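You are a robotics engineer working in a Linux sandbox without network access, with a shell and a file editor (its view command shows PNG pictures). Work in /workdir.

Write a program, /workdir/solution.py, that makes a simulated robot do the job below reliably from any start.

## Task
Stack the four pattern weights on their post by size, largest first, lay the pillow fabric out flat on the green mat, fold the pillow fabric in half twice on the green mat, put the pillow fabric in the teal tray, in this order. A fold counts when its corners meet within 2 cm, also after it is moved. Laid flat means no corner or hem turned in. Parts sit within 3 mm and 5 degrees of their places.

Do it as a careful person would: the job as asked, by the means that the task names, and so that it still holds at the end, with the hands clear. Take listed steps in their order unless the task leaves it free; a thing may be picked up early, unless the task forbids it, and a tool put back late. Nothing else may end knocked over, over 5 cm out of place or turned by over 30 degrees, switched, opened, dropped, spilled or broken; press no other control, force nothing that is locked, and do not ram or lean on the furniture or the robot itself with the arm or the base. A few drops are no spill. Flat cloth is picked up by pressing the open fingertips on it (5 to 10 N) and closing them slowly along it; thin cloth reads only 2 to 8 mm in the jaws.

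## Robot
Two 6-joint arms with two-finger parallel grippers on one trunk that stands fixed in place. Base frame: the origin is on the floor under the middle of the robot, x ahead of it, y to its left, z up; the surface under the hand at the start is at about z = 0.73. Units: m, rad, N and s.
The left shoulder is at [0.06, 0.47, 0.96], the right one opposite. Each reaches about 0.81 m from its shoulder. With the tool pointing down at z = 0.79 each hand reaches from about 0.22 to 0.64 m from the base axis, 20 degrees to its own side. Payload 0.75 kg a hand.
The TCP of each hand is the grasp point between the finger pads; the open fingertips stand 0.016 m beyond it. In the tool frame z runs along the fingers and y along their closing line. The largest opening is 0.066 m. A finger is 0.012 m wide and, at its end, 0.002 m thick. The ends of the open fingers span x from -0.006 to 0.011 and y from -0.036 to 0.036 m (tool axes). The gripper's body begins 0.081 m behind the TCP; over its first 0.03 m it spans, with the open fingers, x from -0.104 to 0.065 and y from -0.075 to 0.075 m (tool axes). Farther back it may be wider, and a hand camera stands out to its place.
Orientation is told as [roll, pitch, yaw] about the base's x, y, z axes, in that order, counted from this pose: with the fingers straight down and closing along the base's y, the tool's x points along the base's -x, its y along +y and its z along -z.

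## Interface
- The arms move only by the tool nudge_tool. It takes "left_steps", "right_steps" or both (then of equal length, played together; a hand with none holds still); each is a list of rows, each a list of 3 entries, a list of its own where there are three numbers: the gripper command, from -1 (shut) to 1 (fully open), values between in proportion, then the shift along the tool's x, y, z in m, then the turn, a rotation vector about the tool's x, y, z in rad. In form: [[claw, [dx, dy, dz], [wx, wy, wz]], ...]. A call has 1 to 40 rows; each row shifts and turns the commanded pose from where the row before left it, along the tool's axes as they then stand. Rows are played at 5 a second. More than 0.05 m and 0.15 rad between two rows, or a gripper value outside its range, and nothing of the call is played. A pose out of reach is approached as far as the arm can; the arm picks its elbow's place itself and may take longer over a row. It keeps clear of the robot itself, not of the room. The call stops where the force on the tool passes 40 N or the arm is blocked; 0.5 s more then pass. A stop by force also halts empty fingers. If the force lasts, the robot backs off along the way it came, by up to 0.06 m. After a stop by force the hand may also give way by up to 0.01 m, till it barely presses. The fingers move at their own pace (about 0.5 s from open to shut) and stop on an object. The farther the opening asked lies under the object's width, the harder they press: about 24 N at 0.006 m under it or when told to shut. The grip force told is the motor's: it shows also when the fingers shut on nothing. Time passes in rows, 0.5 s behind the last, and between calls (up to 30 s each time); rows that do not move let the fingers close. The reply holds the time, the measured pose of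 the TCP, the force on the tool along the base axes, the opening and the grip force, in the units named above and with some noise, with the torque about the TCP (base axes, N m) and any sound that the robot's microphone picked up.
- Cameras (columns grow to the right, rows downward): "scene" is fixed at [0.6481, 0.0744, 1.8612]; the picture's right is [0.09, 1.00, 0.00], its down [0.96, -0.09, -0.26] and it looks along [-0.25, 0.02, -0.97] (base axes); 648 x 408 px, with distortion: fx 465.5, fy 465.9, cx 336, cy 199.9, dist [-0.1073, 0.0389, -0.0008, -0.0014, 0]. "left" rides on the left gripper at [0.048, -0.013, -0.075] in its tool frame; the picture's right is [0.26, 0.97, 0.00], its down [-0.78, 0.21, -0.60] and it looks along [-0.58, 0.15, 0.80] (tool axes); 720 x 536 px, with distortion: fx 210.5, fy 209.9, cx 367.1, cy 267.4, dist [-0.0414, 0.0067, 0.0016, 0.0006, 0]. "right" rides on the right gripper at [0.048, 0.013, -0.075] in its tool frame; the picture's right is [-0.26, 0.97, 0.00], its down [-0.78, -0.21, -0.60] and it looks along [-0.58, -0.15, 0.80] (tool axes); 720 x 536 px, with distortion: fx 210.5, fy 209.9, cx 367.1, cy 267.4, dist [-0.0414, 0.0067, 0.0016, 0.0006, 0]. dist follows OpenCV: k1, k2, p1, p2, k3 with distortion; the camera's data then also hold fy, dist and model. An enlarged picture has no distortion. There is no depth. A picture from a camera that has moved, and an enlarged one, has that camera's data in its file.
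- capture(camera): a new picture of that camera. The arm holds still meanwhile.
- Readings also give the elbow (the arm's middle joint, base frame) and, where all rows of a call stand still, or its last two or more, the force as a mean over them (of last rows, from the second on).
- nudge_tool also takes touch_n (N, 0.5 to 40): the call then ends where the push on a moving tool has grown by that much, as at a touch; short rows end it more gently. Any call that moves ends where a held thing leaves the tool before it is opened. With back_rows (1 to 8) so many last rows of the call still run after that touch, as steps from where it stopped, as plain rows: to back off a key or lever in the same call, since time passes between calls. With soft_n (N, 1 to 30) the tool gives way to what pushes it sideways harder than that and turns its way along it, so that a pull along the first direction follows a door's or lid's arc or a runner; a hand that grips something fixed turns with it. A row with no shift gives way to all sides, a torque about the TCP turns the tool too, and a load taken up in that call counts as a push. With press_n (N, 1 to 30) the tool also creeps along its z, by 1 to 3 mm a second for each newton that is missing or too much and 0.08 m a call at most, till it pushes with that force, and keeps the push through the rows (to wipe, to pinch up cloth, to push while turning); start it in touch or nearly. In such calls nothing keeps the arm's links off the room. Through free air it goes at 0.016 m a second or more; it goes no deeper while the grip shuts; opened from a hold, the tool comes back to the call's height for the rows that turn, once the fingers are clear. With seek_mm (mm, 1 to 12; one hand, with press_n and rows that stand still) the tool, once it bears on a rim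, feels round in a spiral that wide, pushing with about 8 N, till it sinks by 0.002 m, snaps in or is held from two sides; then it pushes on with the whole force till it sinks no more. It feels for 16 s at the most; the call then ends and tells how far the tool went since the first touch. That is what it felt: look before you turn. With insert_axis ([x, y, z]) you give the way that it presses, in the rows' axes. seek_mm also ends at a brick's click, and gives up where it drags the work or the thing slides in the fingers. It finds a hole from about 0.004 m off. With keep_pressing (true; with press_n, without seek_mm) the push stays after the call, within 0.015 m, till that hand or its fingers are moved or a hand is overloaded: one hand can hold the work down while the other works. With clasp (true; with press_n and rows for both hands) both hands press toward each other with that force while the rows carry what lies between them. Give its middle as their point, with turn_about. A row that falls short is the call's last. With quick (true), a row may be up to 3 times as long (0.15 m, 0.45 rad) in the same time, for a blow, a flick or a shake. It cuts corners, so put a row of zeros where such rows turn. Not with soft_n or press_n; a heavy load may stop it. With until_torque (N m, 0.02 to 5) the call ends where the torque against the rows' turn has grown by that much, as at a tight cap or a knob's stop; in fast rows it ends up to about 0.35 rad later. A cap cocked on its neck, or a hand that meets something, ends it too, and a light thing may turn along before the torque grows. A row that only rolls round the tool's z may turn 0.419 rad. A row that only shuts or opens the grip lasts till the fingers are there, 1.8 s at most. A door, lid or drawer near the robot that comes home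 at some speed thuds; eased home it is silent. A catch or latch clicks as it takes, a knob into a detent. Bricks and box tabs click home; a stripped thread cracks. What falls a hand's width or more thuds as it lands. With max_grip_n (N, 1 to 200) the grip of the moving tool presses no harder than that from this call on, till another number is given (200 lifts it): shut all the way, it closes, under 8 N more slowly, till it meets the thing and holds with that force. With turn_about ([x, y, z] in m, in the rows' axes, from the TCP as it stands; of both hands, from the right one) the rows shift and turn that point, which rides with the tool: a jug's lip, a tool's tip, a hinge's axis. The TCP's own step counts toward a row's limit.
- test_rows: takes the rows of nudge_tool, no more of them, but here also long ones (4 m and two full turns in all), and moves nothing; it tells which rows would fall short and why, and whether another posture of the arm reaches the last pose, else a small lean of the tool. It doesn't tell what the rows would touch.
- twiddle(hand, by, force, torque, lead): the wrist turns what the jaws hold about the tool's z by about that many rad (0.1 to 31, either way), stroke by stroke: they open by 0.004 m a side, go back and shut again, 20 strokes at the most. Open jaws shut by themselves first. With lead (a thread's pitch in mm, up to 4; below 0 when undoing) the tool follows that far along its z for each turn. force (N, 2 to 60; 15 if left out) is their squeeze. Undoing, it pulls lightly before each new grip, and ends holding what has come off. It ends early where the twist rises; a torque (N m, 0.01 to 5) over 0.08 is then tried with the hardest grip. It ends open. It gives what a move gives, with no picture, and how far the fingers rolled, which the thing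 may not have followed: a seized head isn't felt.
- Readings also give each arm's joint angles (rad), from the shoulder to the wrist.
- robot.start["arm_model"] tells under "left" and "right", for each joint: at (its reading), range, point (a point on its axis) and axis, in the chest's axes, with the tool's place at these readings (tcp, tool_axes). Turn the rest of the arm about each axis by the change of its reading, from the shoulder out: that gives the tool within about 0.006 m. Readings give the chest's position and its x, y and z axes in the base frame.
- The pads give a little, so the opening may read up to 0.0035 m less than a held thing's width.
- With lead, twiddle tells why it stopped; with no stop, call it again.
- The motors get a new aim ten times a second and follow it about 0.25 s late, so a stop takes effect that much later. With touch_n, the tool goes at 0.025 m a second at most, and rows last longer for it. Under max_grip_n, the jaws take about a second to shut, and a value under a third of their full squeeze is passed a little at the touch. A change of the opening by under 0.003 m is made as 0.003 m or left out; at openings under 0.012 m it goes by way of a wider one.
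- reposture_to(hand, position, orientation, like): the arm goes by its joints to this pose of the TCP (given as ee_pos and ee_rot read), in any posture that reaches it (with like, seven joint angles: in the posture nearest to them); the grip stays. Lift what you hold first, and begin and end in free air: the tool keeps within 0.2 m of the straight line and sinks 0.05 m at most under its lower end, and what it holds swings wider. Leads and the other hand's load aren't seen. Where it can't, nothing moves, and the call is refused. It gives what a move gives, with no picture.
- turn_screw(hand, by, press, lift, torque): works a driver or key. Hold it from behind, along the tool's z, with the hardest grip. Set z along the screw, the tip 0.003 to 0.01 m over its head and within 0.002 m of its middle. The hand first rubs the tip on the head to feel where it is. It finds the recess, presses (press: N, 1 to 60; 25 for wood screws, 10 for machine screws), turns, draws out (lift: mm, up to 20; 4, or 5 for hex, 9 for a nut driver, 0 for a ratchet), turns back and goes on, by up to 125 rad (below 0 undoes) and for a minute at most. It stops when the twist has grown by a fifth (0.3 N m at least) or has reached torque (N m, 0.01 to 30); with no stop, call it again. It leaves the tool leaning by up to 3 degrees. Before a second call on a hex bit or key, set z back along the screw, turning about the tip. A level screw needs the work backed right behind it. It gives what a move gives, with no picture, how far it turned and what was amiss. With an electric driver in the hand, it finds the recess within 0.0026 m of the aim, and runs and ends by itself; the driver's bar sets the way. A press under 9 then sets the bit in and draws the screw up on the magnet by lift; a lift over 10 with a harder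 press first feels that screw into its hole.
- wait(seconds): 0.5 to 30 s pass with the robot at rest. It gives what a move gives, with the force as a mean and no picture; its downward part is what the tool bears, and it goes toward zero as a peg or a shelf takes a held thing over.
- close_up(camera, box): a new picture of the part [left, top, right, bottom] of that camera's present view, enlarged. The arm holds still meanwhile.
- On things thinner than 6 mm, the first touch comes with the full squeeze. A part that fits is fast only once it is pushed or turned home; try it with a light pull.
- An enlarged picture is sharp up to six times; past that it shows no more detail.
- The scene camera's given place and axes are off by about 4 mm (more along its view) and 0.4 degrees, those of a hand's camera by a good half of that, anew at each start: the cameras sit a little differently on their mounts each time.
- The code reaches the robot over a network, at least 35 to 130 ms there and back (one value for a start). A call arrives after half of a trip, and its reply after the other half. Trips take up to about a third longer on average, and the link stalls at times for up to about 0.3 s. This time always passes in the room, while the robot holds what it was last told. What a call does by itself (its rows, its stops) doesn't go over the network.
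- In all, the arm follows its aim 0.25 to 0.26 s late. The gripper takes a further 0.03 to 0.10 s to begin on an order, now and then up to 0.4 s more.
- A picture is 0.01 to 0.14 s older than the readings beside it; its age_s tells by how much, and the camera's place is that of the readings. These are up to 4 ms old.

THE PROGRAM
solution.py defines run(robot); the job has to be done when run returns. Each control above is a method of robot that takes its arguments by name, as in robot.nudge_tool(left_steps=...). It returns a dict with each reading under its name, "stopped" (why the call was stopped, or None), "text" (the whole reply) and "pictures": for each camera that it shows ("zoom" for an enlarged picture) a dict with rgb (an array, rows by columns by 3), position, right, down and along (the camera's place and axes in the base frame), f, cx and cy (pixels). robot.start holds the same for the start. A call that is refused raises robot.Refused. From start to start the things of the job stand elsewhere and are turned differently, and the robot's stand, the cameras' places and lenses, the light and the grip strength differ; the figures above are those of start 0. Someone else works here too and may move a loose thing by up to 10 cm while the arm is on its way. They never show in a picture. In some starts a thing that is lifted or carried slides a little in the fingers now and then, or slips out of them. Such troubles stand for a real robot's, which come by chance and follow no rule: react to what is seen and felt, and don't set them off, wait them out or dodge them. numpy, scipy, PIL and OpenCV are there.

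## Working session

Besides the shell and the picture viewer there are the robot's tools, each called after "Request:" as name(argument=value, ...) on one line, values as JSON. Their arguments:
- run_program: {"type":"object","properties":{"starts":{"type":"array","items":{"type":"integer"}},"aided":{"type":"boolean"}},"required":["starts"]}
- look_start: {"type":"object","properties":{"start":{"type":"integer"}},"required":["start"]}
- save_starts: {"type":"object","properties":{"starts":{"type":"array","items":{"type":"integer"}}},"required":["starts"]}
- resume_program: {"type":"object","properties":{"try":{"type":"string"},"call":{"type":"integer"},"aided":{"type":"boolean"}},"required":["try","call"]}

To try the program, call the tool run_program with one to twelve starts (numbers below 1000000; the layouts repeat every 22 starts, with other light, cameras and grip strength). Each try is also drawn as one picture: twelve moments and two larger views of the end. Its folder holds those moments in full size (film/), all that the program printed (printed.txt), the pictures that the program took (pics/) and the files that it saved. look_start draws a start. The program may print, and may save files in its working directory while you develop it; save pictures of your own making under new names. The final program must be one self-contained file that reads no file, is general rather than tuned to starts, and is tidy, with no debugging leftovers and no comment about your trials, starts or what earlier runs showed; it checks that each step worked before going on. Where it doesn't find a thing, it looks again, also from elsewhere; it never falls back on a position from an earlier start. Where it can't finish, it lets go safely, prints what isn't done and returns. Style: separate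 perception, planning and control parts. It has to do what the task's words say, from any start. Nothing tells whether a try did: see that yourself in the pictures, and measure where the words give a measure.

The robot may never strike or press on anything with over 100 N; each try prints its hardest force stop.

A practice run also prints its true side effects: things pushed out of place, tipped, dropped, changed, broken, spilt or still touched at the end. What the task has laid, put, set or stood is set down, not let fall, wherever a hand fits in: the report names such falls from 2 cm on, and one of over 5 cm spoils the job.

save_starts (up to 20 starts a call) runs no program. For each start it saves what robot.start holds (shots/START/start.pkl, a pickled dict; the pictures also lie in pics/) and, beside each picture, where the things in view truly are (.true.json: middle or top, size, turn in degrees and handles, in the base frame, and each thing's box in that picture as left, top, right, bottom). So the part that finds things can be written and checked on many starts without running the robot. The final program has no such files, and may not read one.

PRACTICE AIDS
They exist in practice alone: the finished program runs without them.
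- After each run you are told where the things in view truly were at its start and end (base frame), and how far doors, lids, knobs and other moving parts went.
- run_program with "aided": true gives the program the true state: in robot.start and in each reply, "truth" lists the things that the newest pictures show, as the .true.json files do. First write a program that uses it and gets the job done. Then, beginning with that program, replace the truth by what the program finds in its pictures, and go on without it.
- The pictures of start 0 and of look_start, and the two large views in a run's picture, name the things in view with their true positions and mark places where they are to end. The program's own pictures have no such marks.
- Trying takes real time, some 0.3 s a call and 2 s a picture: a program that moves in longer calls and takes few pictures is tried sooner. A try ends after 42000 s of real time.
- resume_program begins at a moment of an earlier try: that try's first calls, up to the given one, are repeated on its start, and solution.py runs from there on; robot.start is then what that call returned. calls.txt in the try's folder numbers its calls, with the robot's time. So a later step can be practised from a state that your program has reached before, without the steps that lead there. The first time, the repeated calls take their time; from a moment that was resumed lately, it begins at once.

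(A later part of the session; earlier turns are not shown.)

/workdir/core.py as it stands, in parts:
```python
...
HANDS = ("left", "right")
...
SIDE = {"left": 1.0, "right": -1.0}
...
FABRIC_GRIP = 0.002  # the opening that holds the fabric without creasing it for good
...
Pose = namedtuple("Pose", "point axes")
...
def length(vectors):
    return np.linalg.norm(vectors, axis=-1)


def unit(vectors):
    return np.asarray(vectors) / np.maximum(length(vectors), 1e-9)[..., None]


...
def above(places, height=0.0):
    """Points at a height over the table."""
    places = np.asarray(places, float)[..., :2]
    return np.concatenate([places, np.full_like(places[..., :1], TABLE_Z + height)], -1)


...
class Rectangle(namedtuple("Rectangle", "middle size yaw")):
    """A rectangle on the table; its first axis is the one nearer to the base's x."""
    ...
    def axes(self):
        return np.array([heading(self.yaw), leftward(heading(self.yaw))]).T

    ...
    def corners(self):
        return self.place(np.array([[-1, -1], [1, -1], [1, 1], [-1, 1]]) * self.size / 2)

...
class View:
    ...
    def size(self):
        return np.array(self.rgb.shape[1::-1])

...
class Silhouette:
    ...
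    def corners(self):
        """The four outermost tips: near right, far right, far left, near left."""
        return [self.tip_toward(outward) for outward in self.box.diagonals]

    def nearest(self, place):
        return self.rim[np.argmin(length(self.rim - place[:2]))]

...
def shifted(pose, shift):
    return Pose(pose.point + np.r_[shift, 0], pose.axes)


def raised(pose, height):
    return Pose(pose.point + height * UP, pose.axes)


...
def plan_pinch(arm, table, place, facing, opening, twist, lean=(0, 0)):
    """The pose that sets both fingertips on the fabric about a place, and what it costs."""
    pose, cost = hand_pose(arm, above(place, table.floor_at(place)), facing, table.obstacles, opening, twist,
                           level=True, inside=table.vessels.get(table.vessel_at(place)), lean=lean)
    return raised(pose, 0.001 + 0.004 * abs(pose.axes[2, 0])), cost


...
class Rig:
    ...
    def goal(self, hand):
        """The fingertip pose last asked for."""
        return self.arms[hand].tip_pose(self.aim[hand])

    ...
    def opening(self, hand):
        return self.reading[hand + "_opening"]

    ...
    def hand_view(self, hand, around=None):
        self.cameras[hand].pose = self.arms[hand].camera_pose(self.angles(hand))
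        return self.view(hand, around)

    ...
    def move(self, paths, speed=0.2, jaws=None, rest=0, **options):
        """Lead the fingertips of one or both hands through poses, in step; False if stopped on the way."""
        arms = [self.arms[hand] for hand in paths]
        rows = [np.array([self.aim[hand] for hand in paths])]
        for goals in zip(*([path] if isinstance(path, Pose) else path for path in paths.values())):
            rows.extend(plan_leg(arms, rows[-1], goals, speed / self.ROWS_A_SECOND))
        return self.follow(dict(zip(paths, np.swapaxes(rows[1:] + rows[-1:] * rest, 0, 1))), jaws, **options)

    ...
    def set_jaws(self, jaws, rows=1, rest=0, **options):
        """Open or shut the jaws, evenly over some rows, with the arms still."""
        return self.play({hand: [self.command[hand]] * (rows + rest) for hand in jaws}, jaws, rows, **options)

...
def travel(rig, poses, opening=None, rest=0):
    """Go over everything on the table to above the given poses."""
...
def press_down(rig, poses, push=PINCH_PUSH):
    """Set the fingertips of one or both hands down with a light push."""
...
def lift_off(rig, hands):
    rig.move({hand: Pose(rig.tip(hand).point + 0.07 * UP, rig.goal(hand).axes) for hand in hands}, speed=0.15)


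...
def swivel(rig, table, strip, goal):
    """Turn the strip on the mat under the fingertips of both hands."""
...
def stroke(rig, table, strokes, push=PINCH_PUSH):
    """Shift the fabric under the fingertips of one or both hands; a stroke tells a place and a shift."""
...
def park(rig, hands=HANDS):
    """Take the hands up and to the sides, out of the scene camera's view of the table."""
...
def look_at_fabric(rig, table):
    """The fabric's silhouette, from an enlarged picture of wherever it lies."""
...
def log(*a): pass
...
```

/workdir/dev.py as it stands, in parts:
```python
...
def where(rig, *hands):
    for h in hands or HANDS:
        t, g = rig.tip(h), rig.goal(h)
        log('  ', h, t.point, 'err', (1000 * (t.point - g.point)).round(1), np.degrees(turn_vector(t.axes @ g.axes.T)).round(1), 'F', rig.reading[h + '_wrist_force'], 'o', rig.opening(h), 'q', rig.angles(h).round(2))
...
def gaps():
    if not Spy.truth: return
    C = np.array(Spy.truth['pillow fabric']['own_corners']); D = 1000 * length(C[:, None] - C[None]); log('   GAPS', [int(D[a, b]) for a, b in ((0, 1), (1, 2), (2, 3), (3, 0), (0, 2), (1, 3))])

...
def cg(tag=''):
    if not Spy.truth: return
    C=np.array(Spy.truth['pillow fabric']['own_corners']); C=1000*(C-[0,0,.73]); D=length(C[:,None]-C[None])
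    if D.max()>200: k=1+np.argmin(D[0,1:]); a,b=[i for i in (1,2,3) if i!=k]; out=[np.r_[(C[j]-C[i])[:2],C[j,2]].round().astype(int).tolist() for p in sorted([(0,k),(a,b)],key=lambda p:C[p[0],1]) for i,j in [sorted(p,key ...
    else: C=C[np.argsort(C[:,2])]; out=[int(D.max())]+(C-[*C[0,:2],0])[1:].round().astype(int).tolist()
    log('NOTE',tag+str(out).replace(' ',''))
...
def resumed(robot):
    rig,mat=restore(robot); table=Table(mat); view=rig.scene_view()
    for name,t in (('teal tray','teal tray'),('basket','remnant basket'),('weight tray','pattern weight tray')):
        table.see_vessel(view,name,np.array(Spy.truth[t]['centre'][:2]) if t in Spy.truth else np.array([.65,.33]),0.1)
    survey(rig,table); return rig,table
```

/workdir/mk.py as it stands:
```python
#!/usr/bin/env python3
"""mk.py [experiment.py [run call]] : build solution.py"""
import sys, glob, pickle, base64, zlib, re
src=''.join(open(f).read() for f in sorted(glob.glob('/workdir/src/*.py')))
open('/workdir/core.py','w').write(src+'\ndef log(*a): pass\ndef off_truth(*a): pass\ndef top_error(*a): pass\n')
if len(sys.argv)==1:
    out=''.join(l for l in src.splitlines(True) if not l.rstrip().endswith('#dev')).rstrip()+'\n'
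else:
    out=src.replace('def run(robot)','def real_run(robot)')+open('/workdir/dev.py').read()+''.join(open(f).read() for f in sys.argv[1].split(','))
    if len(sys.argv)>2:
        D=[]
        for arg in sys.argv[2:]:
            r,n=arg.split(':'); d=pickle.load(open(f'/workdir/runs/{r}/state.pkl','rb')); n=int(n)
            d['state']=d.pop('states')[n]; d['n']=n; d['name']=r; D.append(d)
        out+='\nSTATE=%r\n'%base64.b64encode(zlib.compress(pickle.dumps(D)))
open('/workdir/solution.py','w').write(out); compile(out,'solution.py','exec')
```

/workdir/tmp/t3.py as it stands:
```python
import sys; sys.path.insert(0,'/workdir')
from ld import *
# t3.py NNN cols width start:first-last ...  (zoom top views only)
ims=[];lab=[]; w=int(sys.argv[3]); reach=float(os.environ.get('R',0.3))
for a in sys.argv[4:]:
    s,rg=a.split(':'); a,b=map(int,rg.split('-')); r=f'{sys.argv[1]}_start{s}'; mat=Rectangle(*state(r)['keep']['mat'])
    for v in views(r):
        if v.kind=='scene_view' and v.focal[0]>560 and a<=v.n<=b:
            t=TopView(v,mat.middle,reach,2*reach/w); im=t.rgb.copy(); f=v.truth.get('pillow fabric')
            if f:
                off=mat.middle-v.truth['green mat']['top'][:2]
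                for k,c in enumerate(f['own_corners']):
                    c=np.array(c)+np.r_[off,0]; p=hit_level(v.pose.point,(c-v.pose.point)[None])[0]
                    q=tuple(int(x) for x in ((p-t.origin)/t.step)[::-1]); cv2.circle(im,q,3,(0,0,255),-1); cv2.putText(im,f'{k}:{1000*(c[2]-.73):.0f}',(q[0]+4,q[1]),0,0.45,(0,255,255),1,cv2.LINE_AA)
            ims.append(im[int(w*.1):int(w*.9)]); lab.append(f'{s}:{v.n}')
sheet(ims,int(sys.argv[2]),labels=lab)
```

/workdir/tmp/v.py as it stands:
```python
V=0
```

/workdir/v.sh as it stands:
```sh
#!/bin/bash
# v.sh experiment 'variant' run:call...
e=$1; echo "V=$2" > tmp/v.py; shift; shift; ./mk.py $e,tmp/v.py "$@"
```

Request:
resume_program(try="028_start8", call=145, aided=true)

```text
start 8: the program ran to its end; ended at 247 s after 51 calls; force stops 0; side effects: none; picture: runs/038_start8/film.png
truly, at the start (base frame, m): weight post middle [0.56, -0.364, 0.772], turned -36.0 degrees; large pattern weight middle [0.422, -0.431, 0.744], turned -90.0 degrees; medium pattern weight middle [0.329, -0.364, 0.744], turned -90.0 degrees; small pattern weight middle [0.329, -0.442, 0.744], turned -90.0 degrees; tiny pattern weight middle [0.407, -0.353, 0.744], turned -172.0 degrees; pillow fabric middle [0.647, 0.311, 0.753], its own corners [[0.718, 0.412, 0.745], [0.546, 0.39, 0.739], [0.56, 0.217, 0.739], [0.761, 0.244, 0.747]], 28% lying open; green mat top [0.475, -0.025, 0.73], turned 90.0 degrees; fabric tray top [0.398, 0.363, 0.734], turned -87.0 degrees; pattern weight tray middle [0.375, -0.401, 0.736], turned -90.0 degrees
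truly, at the end (base frame, m): weight post middle [0.56, -0.364, 0.772], turned -36.0 degrees; large pattern weight middle [0.422, -0.431, 0.744], turned -90.0 degrees; medium pattern weight middle [0.329, -0.364, 0.744], turned -90.0 degrees; small pattern weight middle [0.329, -0.442, 0.744], turned -90.0 degrees; tiny pattern weight middle [0.407, -0.353, 0.744], turned -172.0 degrees; pillow fabric middle [0.421, 0.021, 0.736], its own corners [[0.347, 0.118, 0.731], [0.362, 0.124, 0.732], [0.352, 0.135, 0.731], [0.353, 0.104, 0.753]], 27% lying open; green mat top [0.475, -0.025, 0.73], turned 90.0 degrees; fabric tray top [0.398, 0.363, 0.734], turned -87.0 degrees; teal tray middle [0.398, 0.363, 0.75], turned -87.0 degrees; pattern weight tray middle [0.375, -0.401, 0.736], turned -90.0 degrees
```

```bash
cd /workdir && grep -E "NOTE|PINCH|STOP|seen|Trace|Error" runs/038_start8/log.txt | cut -c1-170; cat tmp/hv.py; R=0.25 python3 tmp/hv.py 038 5 8:150-999
```

```text
[149 0s 7r]    seen 0.07 Rectangle(middle=array([ 0.4597, -0.0172]), size=array([0.1676, 0.444 ]), yaw=np.float64(0.011312250065383434))
[149 0s 7r] NOTE F1[[-8,2,3],[12,-13,2]]
[149 0s 7r] NOTE 0
[162 206s 44r]    seen 0.0693 Rectangle(middle=array([ 0.5156, -0.0031]), size=array([0.4404, 0.1731]), yaw=np.float64(0.05224720087858432))
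[162 206s 44r] NOTE SW[[4,7,3],[-11,-14,2]]
[167 217s 72r] PINCHED right 0.0028
[168 217s 73r] PINCHED left 0.0032
[169 217s 74r] NOTE sc[[-12,-12,2],[12,19,52]]
[170 221s 91r] NOTE up[168,[-13,-12,2],[-139,-26,93],[-125,-8,99]]
[172 221s 93r] NOTE far c2:8 [59.  8.] [   1. -153.]
[174 221s 95r]    seen 0.0139 Rectangle(middle=array([ 0.4214, -0.01  ]), size=array([0.1182, 0.1934]), yaw=np.float64(0.058066915262572))
[177 224s 108r] NOTE mv[[8,-3],[4,-2]]
[177 224s 108r] NOTE down[57,[-9,-13,2],[-54,-16,13],[-41,1,22]]
[180 225s 120r] NOTE open[55,[-8,-13,2],[-47,-25,17],[-32,-6,20]]
[184 230s 128r]    seen 0.0354 Rectangle(middle=array([0.502 , 0.0002]), size=array([0.2191, 0.174 ]), yaw=np.float64(0.10369277362429796))
[184 230s 128r] NOTE mv[[4,0],[-1,1]]
[184 230s 128r] NOTE F2[34,[19,-3,1],[11,-16,2],[-10,-13,17]]
[196 247s 177r]    seen 0.0362 Rectangle(middle=array([0.4292, 0.0238]), size=array([0.1705, 0.2237]), yaw=np.float64(-0.05093042584472986))
[196 247s 177r] NOTE SW2[38,[5,17,1],[15,6,2],[6,-14,23]]
import sys; sys.path.insert(0,'/workdir')
from ld import *
# hv.py NNN cols start:a-b,...  hand views (upright crop) and zoomed scene views, with true corners
ims=[];lab=[]; cols=int(sys.argv[2]); w=1920//cols; R=float(os.environ.get('R',0.13))
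for a in sys.argv[3:]:
    *rr,s,ns=a.split(':'); sys.argv[1]=(rr or [sys.argv[1]])[0]; r=glob.glob(f'/workdir/runs/{sys.argv[1]}_start{s}')+glob.glob(f'/workdir/runs/{sys.argv[1]}_start{s}_*'); r=os.path.basename(r[0]); K=state(r)['keep']; V=views(r)
    for n in ns.split(','):
        a,b=map(int,(n.split('-')*2)[:2])
        for v in V:
            if not a<=v.n<=b or (not v.hand and v.focal[0]<560): continue
            f=v.truth.get('pillow fabric'); C=np.array(f['own_corners'])+K['off'] if f else []
            if v.hand:
                im=v.rgb.copy(); Q=[np.ravel(v.pixels(c)) for c in C]
                if np.any(v.distortion): im=im[40:340,170:570]; Q=[q-[170,40] for q in Q]
                Q=[(np.array(im.shape[1::-1])-1-q)*w/im.shape[1] for q in Q]; im=cv2.resize(im[::-1,::-1],(w,w*im.shape[0]//im.shape[1]),interpolation=cv2.INTER_CUBIC)
            else:
                mid=hit_level(v.pose.point,v.rays(np.array([v.rgb.shape[1::-1]])/2))[0]; span=min(R*2,abs(v.pose.point[2]-.73)*v.rgb.shape[0]/2/v.focal[0]*0.8)
                t=TopView(v,mid,span,2*span/w); im=t.rgb[w//8:-w//8-1,:w].copy(); Q=[((hit_level(v.pose.point,(c-v.pose.point)[None])[0]-t.origin)/t.step)[::-1]-[0,w//8] for c in C]
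            for k,(q,c) in enumerate(zip(Q,C)):
                q=tuple(int(x) for x in np.clip(q,-999,9999)); cv2.circle(im,q,2,(0,0,255),-1); cv2.putText(im,f'{k}',(q[0]+3,q[1]-2),0,0.45,(0,255,255),1,cv2.LINE_AA)
            ims.append(im); lab.append(f'{s}:{v.n} {(v.hand or " ")[0]}')
sheet(ims,cols,labels=lab)
```

View /workdir/tmp/a.png

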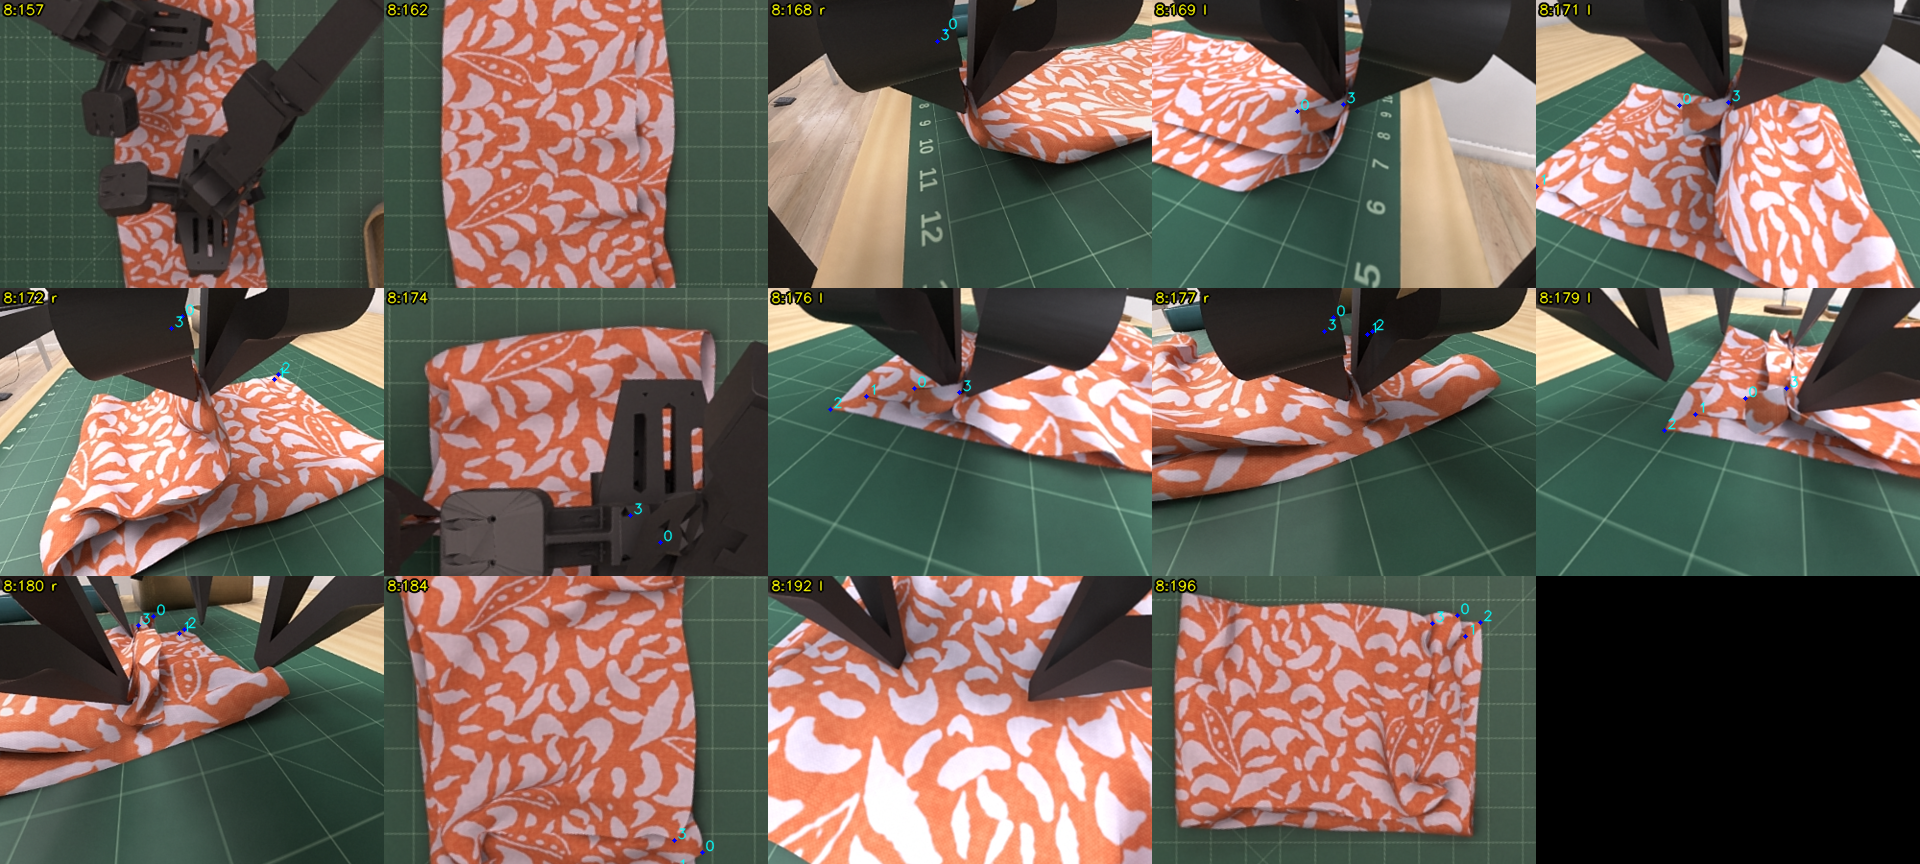

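```bash
cd /workdir && cat > e28.py <<'E'
def fold(rig,table,seen,push,opening=0.046,inset=0.014,way=1,end_x=0.53,rows=6):
    ahead,across=seen.box.axes.T
    c=np.array([t.place for t in seen.corners()]); ends={'right':(c[0]+c[1])/2,'left':(c[2]+c[3])/2}
    places={h:seen.nearest(ends[h])-SIDE[h]*inset*across for h in HANDS}
    span=length(places['left']-places['right']); lean=np.clip(1.2-5*span,0.15,0.6)
    plans={h:plan_pinch(rig.arms[h],table,places[h],-SIDE[h]*across,opening,0.,-SIDE[h]*lean*across) for h in HANDS}
    log('cost',[round(c,2) for _,c in plans.values()],span); poses={h:p for h,(p,_) in plans.items()}
    travel(rig,poses,opening); press_down(rig,poses,push)
    rig.set_jaws(dict.fromkeys(HANDS,FABRIC_GRIP),rows=rows); where(rig)
    rig.move({h:raised(p,0.04) for h,p in poses.items()},speed=0.1)
    for h in HANDS: log('PINCHED',h,rig.opening(h)); rig.hand_view(h)
    drop=seen.box.size[0]/2-opening/2; mid=(places['left']+places['right'])/2
    def lead(stations,speed=0.12,rest=1):
        rig.move({h:[Pose(above(places[h]+(end_x-mid[0]-way*short)*ahead,height),poses[h].axes) for short,height in stations] for h in HANDS},speed,rest=rest)
    rig.move({h:raised(p,drop+0.03) for h,p in poses.items()},speed=0.12)
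    lead([(drop+0.04,drop+0.02)],rest=3); cg('hang'); [rig.hand_view(h) for h in HANDS]
    lead([(drop+0.03,drop+0.006),(drop-0.04,drop-0.025)]); cg('touch'); rig.hand_view('left')
    lead([(0.03,0.025),(0,0.006)]); cg('down'); [rig.hand_view(h) for h in HANDS]
    rig.move({h:shifted(rig.goal(h),way*0.02*ahead) for h in HANDS},0.04,dict.fromkeys(HANDS,0.04)); lift_off(rig,HANDS)
    park(rig); return look_at_fabric(rig,table)
def main(robot):
    rig,table=resumed(robot); seen=look_at_fabric(rig,table); log('NOTE',V)
    if seen.area>0.1: seen=fold(rig,table,seen,12); cg('F1')
    swivel(rig,table,seen.box,Rectangle(np.array([0.495,0.0]),None,-np.pi/2-0.04)); rig.move({h:shifted(rig.goal(h),np.array([0,0.1*SIDE[h]])) for h in HANDS})
    park(rig); seen=look_at_fabric(rig,table); cg('SW')
    seen=fold(rig,table,seen,V); cg('F2')
E
./v.sh e28.py 18 028_start8:108
```

```text
(no output)
```

Request:
resume_program(try="028_start8", call=108, aided=true)

```text
start 8: the program ran to its end; ended at 226 s after 66 calls; force stops 0; side effects: none; picture: runs/039_start8/film.png
truly, at the start (base frame, m): weight post middle [0.56, -0.364, 0.772], turned -36.0 degrees; large pattern weight middle [0.422, -0.431, 0.744], turned -90.0 degrees; medium pattern weight middle [0.329, -0.364, 0.744], turned -90.0 degrees; small pattern weight middle [0.329, -0.442, 0.744], turned -90.0 degrees; tiny pattern weight middle [0.407, -0.353, 0.744], turned -172.0 degrees; pillow fabric middle [0.647, 0.311, 0.753], its own corners [[0.718, 0.412, 0.745], [0.546, 0.39, 0.739], [0.56, 0.217, 0.739], [0.761, 0.244, 0.747]], 28% lying open; green mat top [0.475, -0.025, 0.73], turned 90.0 degrees; fabric tray top [0.398, 0.363, 0.734], turned -87.0 degrees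; pattern weight tray middle [0.375, -0.401, 0.736], turned -90.0 degrees
truly, at the end (base frame, m): weight post middle [0.56, -0.364, 0.772], turned -36.0 degrees; large pattern weight middle [0.422, -0.431, 0.744], turned -90.0 degrees; medium pattern weight middle [0.329, -0.364, 0.744], turned -90.0 degrees; small pattern weight middle [0.329, -0.442, 0.744], turned -90.0 degrees; tiny pattern weight middle [0.407, -0.353, 0.744], turned -172.0 degrees; pillow fabric middle [0.431, -0.013, 0.735], its own corners [[0.312, 0.064, 0.731], [0.344, 0.047, 0.731], [0.305, 0.031, 0.731], [0.331, 0.067, 0.731]], 28% lying open; green mat top [0.475, -0.025, 0.73], turned 90.0 degrees; fabric tray top [0.398, 0.363, 0.734], turned -87.0 degrees; teal tray middle [0.398, 0.363, 0.75], turned -87.0 degrees; pattern weight tray middle [0.375, -0.401, 0.736], turned -90.0 degrees
```

```bash
cd /workdir && grep -E "NOTE|PINCH|STOP|seen|Trace|Error|cost" runs/039_start8/log.txt | cut -c1-170; R=0.25 python3 tmp/hv.py 039 5 8:113-999
```

```text
[112 0s 303r]    seen 0.1319 Rectangle(middle=array([ 0.4568, -0.036 ]), size=array([0.3282, 0.4435]), yaw=np.float64(0.08597774230347031))
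[112 0s 303r] NOTE 18
[112 0s 303r] cost [np.float64(0.0), np.float64(0.0)] 0.40028244885580794
[118 156s 338r] STOP stopped in row 3 (right hand): the held thing left the tool; the commanded pose is now the measured one
[119 157s 342r] PINCHED left 0.0025
[120 157s 343r] PINCHED right 0.0023
[125 162s 369r] NOTE hang[[-22,-18,21],[9,26,16]]
[128 164s 381r] NOTE touch[[4,18,1],[13,24,1]]
[130 166s 393r] NOTE down[[-1,-18,2],[2,20,1]]
[137 172s 409r]    seen 0.0696 Rectangle(middle=array([ 0.4574, -0.0352]), size=array([0.1704, 0.4548]), yaw=np.float64(0.05657631903331943))
[137 172s 409r] NOTE F1[[-1,-18,2],[2,20,1]]
[150 191s 464r]    seen 0.0697 Rectangle(middle=array([ 0.4984, -0.0044]), size=array([0.4518, 0.1655]), yaw=np.float64(-0.02003935509646474))
[150 191s 464r] NOTE SW[[20,-2,1],[-16,4,2]]
[150 191s 464r] cost [np.float64(0.0), np.float64(0.0)] 0.13620991648053152
[158 209s 527r] PINCHED left 0.0039
[159 209s 528r] PINCHED right 0.0023
[162 215s 552r] NOTE hang[49,[-23,34,14],[2,14,25],[-16,37,30]]
[165 217s 559r] NOTE touch[53,[24,-28,1],[-17,-41,1],[18,-1,1]]
[167 220s 573r] NOTE down[44,[32,-17,1],[-7,-33,1],[19,3,1]]
[174 226s 587r]    seen 0.0372 Rectangle(middle=array([ 0.4348, -0.008 ]), size=array([0.2301, 0.1775]), yaw=np.float64(0.12509932072300373))
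[174 226s 587r] NOTE F2[44,[32,-17,1],[-7,-33,1],[19,3,1]]
```

View /workdir/tmp/a.png

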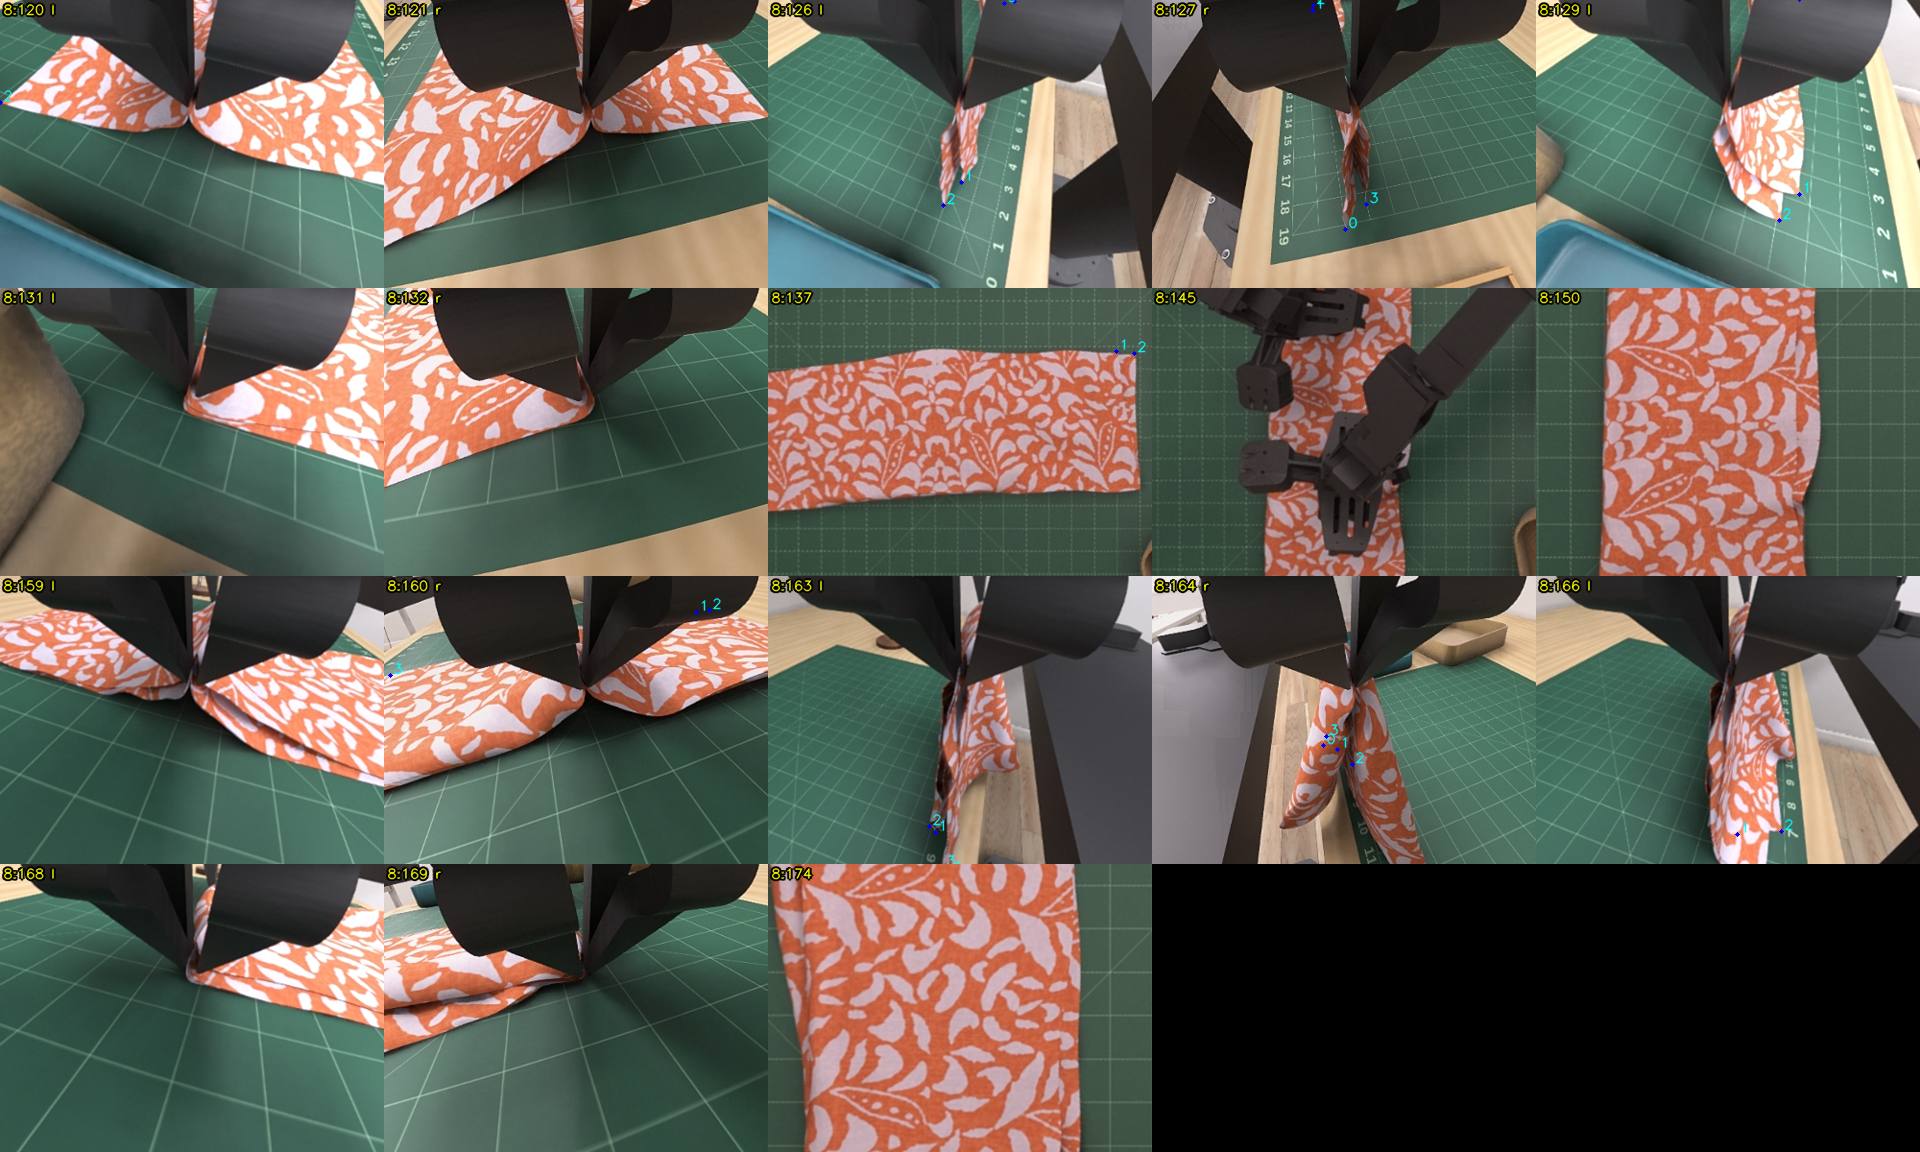

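```bash
cd /workdir && grep -E "fabric" runs/039_start8/log.txt | cut -c1-150; R=0.27 python3 tmp/t3.py 039 2 760 8:0-137 8:150-999
```

```text
[112 0s 303r]    fabric [[0.305, -0.274, 0.731], [0.276, 0.15, 0.731], [0.581, 0.195, 0.731], [0.602, -0.24, 0.731]] open 0.97 top 0.74 {}
[137 172s 409r]    fabric [[0.397, -0.269, 0.732], [0.367, 0.166, 0.731], [0.369, 0.186, 0.731], [0.398, -0.251, 0.731]] open 0.52 top 0.746 {}
[150 191s 464r]    fabric [[0.267, 0.072, 0.732], [0.689, 0.066, 0.731], [0.709, 0.064, 0.731], [0.283, 0.068, 0.731]] open 0.51 top 0.746 {}
[174 226s 587r]    fabric [[0.312, 0.064, 0.731], [0.344, 0.047, 0.731], [0.305, 0.031, 0.731], [0.331, 0.067, 0.731]] open 0.28 top 0.758 {}
```

View /workdir/tmp/a.png

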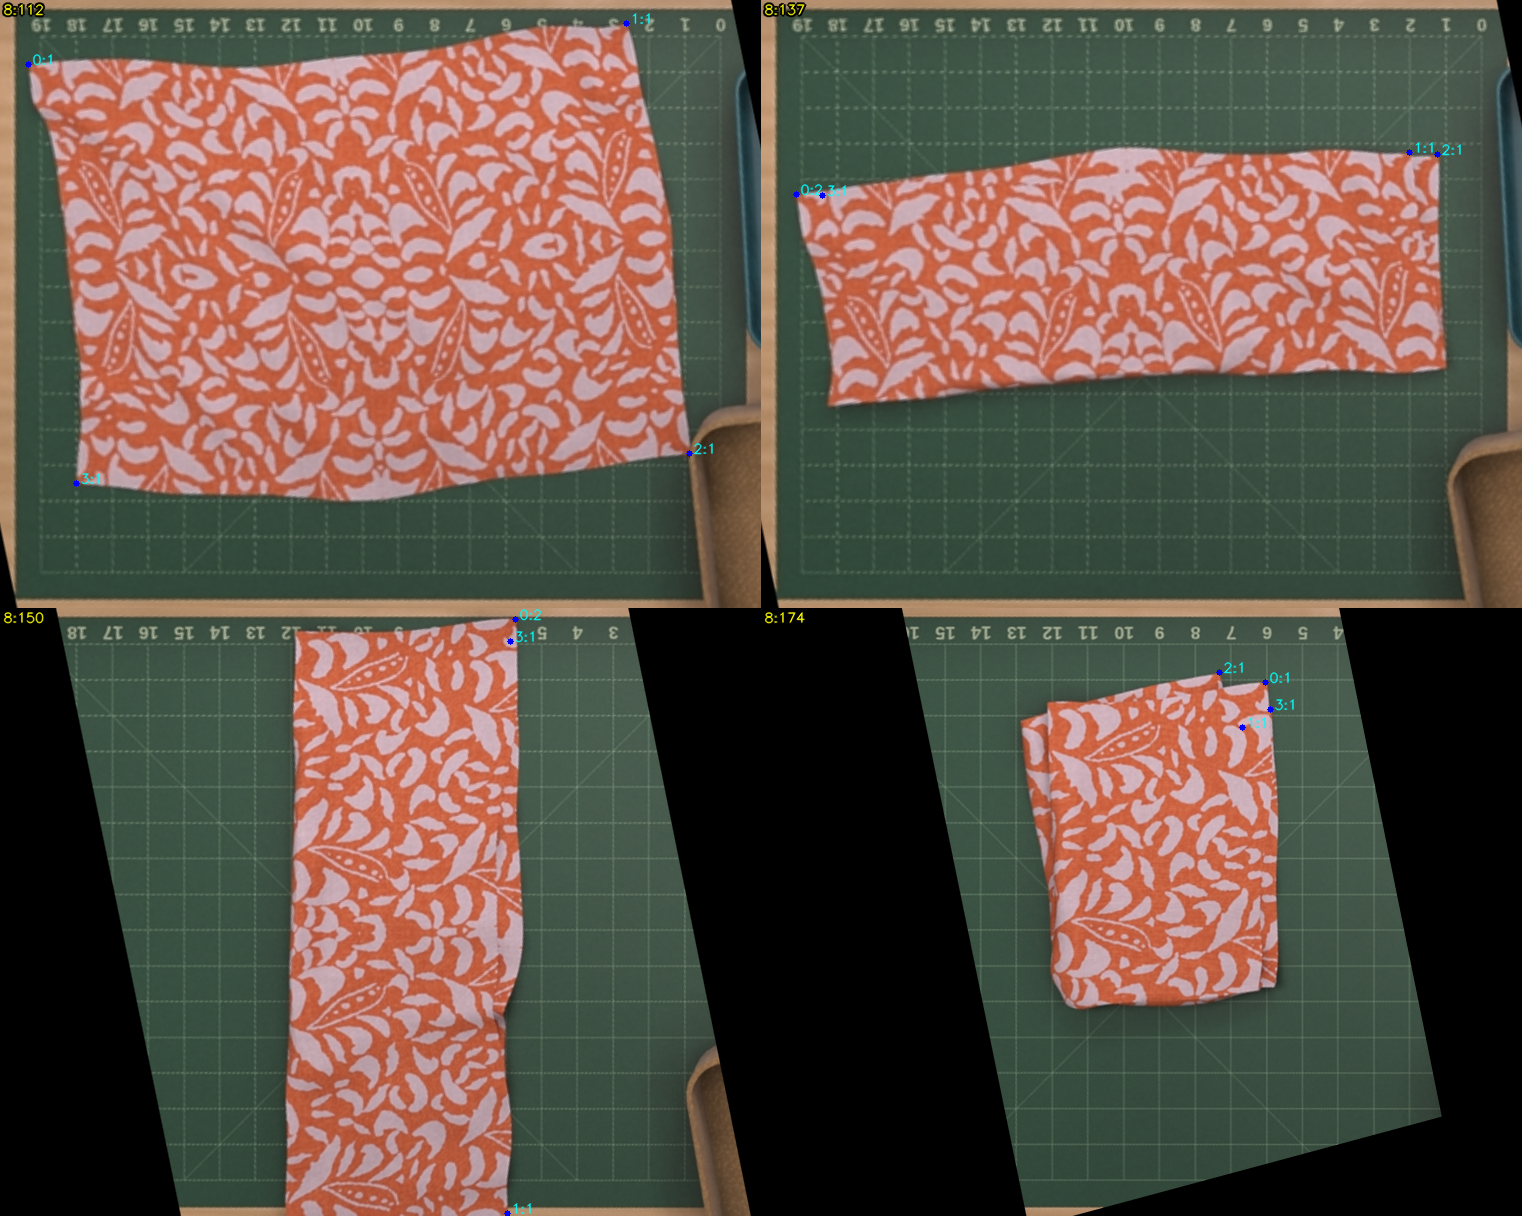

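```bash
cd /workdir && for d in runs/031_start* runs/030_start* runs/028_start*; do echo -n "${d#runs/}: "; grep -E "GAPS|NOTE (stretch|relay|FLAT|[lr][0-3]:)" $d/log.txt | python3 -c "
import sys,re
o=[]
for l in sys.stdin:
    if 'GAPS' in l:
        g=eval(l.split('GAPS')[1])
        if min(g)>250 and max(g)>480: o.append(f'{g[4]}/{g[5]}')
    else: o.append(re.sub(r':\d+','',l.split('NOTE')[1].strip()).replace('stretch ','S').replace('relay ','R').replace(' ',''))
print(' '.join(o))"; done
```

```text
031_start0: l1r0c1 542/509 S13 540/529 FLAT136
031_start1: l0r1c0 R-1 539/506 R-1 542/506 R-1 543/510
031_start10: l1r0c1 541/509 FLAT136
031_start13: l1r0c1 l2r3c3 l1r0c0
031_start16: l1r0c1 534/484 R1 539/497 R1 505/493 R-1 536/498
031_start18: l1r0c1 535/509 S03 544/521 FLAT158
031_start2: l2r0c2
031_start3: l1r0c1 S13 498/528 R-1 525/525 S13 539/530 FLAT213
031_start4: l1r0c1 537/509 S13 543/529 FLAT157 l0r1c0 533/523 FLAT360
031_start5: l1r0c1 545/510 FLAT128
031_start7: l1r0c1 539/501 S13 542/527 FLAT165
031_start8: l1r0c1 l2r3c3 l1r0c0
030_start8: 
028_start0: l2r0c2 l1r0c1 542/474 S03 546/482 R-1 535/489 S03 543/495
028_start1: l1r0c1 539/487 R1 523/503 S13 526/529 R-1 538/528 FLAT246
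028_start10: l1r0c1 540/506 S13 534/529 FLAT225
028_start13: l1r0c1 541/510 S13 531/531 FLAT134 l0r1c0
028_start16: l1r0c1 531/471 R1 543/508 FLAT192
028_start18: l1r0c1 R-1 R-1 R-1 R-1
028_start2: l2r0c1 l2r3c3
028_start3: l1r0c1 541/509 FLAT128 l0r1c1
028_start4: l1r0c1 l2r3c2
028_start5: l3r0c3 l2r3c3
028_start7: l1r0c1 543/506 S13 541/527 FLAT153
028_start8: l1r0c1 544/508 FLAT136
```

```bash
cd /workdir && python3 - <<'E'
s=open('e28.py').read()
s=s[:s.index('def main')]+'''
def skews(seen):
    c=np.array([t.place for t in seen.corners()]); t=unit(c[2]+c[3]-c[0]-c[1]); return np.array([(c[1]-c[0])@t,(c[2]-c[3])@t])
def square(rig,table,seen,n=4):
    for _ in range(n):
        s=skews(seen); gaps(); log('NOTE skew',(1000*s).round())
        if np.abs(s).max()<0.004: break
        if abs(s.mean())>0.5*abs(s[1]-s[0]): line,gain=((1,3) if s.mean()>0 else (0,2)),0.81*abs(s.mean())
        else: line,gain=((0,3) if s[1]>s[0] else (1,2)),abs(s[1]-s[0])
        right,left=(seen.corners()[i] for i in line); pull=unit(left.place-right.place)*(gain/2+0.004); log('NOTE S',line,round(1000*gain))
        stroke(rig,table,{h:(c.place+0.035*c.inward,SIDE[h]*pull) for h,c in zip(HANDS,(left,right))}); park(rig); seen=look_at_fabric(rig,table)
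    return seen
'''+s[s.index('def main'):].replace("seen=fold(rig,table,seen,12)","seen=square(rig,table,seen); gaps(); log('NOTE skew',(1000*skews(seen)).round()); seen=fold(rig,table,seen,12)")
open('e28.py','w').write(s)
E
./v.sh e28.py 18 028_start8:108
cat > tmp/nt.sh <<'E'
#!/bin/bash
for d in /workdir/runs/$1_start*; do echo "== ${d##*/}"; grep -E "NOTE|PINCH|STOP|GAPS|Trace|Error$2" $d/log.txt | sed -E 's/^\[([0-9]+) [0-9]+s [0-9]+r\] */\1 /; s/NOTE //; s/stopped in row [0-9]+ //; s/; the commanded.*//; s/the held thing left the tool/LT/; s/PINCHED (.)[a-z]+ /P\1/' | cut -c1-150 | tr '\n' '|'; echo; done
E
chmod +x tmp/nt.sh
```

```text
(no output)
```

Request:
resume_program(try="028_start8", call=108, aided=true)

```text
start 8: the program ran to its end; ended at 280 s after 122 calls; force stops 0; side effects: none; picture: runs/040_start8/film.png
truly, at the start (base frame, m): weight post middle [0.56, -0.364, 0.772], turned -36.0 degrees; large pattern weight middle [0.422, -0.431, 0.744], turned -90.0 degrees; medium pattern weight middle [0.329, -0.364, 0.744], turned -90.0 degrees; small pattern weight middle [0.329, -0.442, 0.744], turned -90.0 degrees; tiny pattern weight middle [0.407, -0.353, 0.744], turned -172.0 degrees; pillow fabric middle [0.647, 0.311, 0.753], its own corners [[0.718, 0.412, 0.745], [0.546, 0.39, 0.739], [0.56, 0.217, 0.739], [0.761, 0.244, 0.747]], 28% lying open; green mat top [0.475, -0.025, 0.73], turned 90.0 degrees; fabric tray top [0.398, 0.363, 0.734], turned -87.0 degrees; pattern weight tray middle [0.375, -0.401, 0.736], turned -90.0 degrees
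truly, at the end (base frame, m): weight post middle [0.56, -0.364, 0.772], turned -36.0 degrees; large pattern weight middle [0.422, -0.431, 0.744], turned -90.0 degrees; medium pattern weight middle [0.329, -0.364, 0.744], turned -90.0 degrees; small pattern weight middle [0.329, -0.442, 0.744], turned -90.0 degrees; tiny pattern weight middle [0.407, -0.353, 0.744], turned -172.0 degrees; pillow fabric middle [0.438, -0.015, 0.738], its own corners [[0.309, 0.053, 0.731], [0.358, 0.039, 0.732], [0.361, 0.03, 0.73], [0.327, 0.061, 0.731]], 27% lying open; green mat top [0.475, -0.025, 0.73], turned 90.0 degrees; fabric tray top [0.398, 0.363, 0.734], turned -87.0 degrees; teal tray middle [0.398, 0.363, 0.75], turned -87.0 degrees; pattern weight tray middle [0.375, -0.401, 0.736], turned -90.0 degrees
```

```bash
cd /workdir && tmp/nt.sh 040; R=0.27 python3 tmp/t3.py 040 3 600 8:113-999
```

```text
== 040_start8
112 18|112 GAPS [424, 308, 435, 298, 544, 508]|112 skew [17. 28.]|112 S (1, 3) 18|126 GAPS [432, 310, 437, 308, 544, 522]|126 skew [12. 16.]|126 S (1, 3) 11|140 GAPS [433, 309, 437, 310, 541, 527]|140 skew [ 7. 11.]|140 S (1, 3) 7|154 GAPS [434, 308, 439, 309, 541, 528]|154 skew [ 7. 10.]|154 S (1, 3) 7|168 GAPS [434, 308, 436, 309, 539, 528]|168 skew [7. 8.]|174 Pl0.0023|175 Pr0.0025|178 hang[[-14,-12,16],[0,15,15]]|181 touch[[-1,-13,2],[16,15,1]]|183 down[[0,-13,3],[5,13,1]]|190 F1[[3,-15,2],[5,13,1]]|203 SW[[-15,0,2],[12,-3,1]]|210 STOP (right hand): LT|212 Pl0.0037|213 Pr0.0023|218 hang[75,[-72,19,15],[-11,11,23],[-62,30,29]]|221 touch[60,[46,-19,1],[55,-25,1],[19,13,1]]|223 down[56,[51,-13,1],[52,-21,1],[19,10,1]]|230 F2[56,[-52,23,1],[-34,31,1],[-3,9,2]]|
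```

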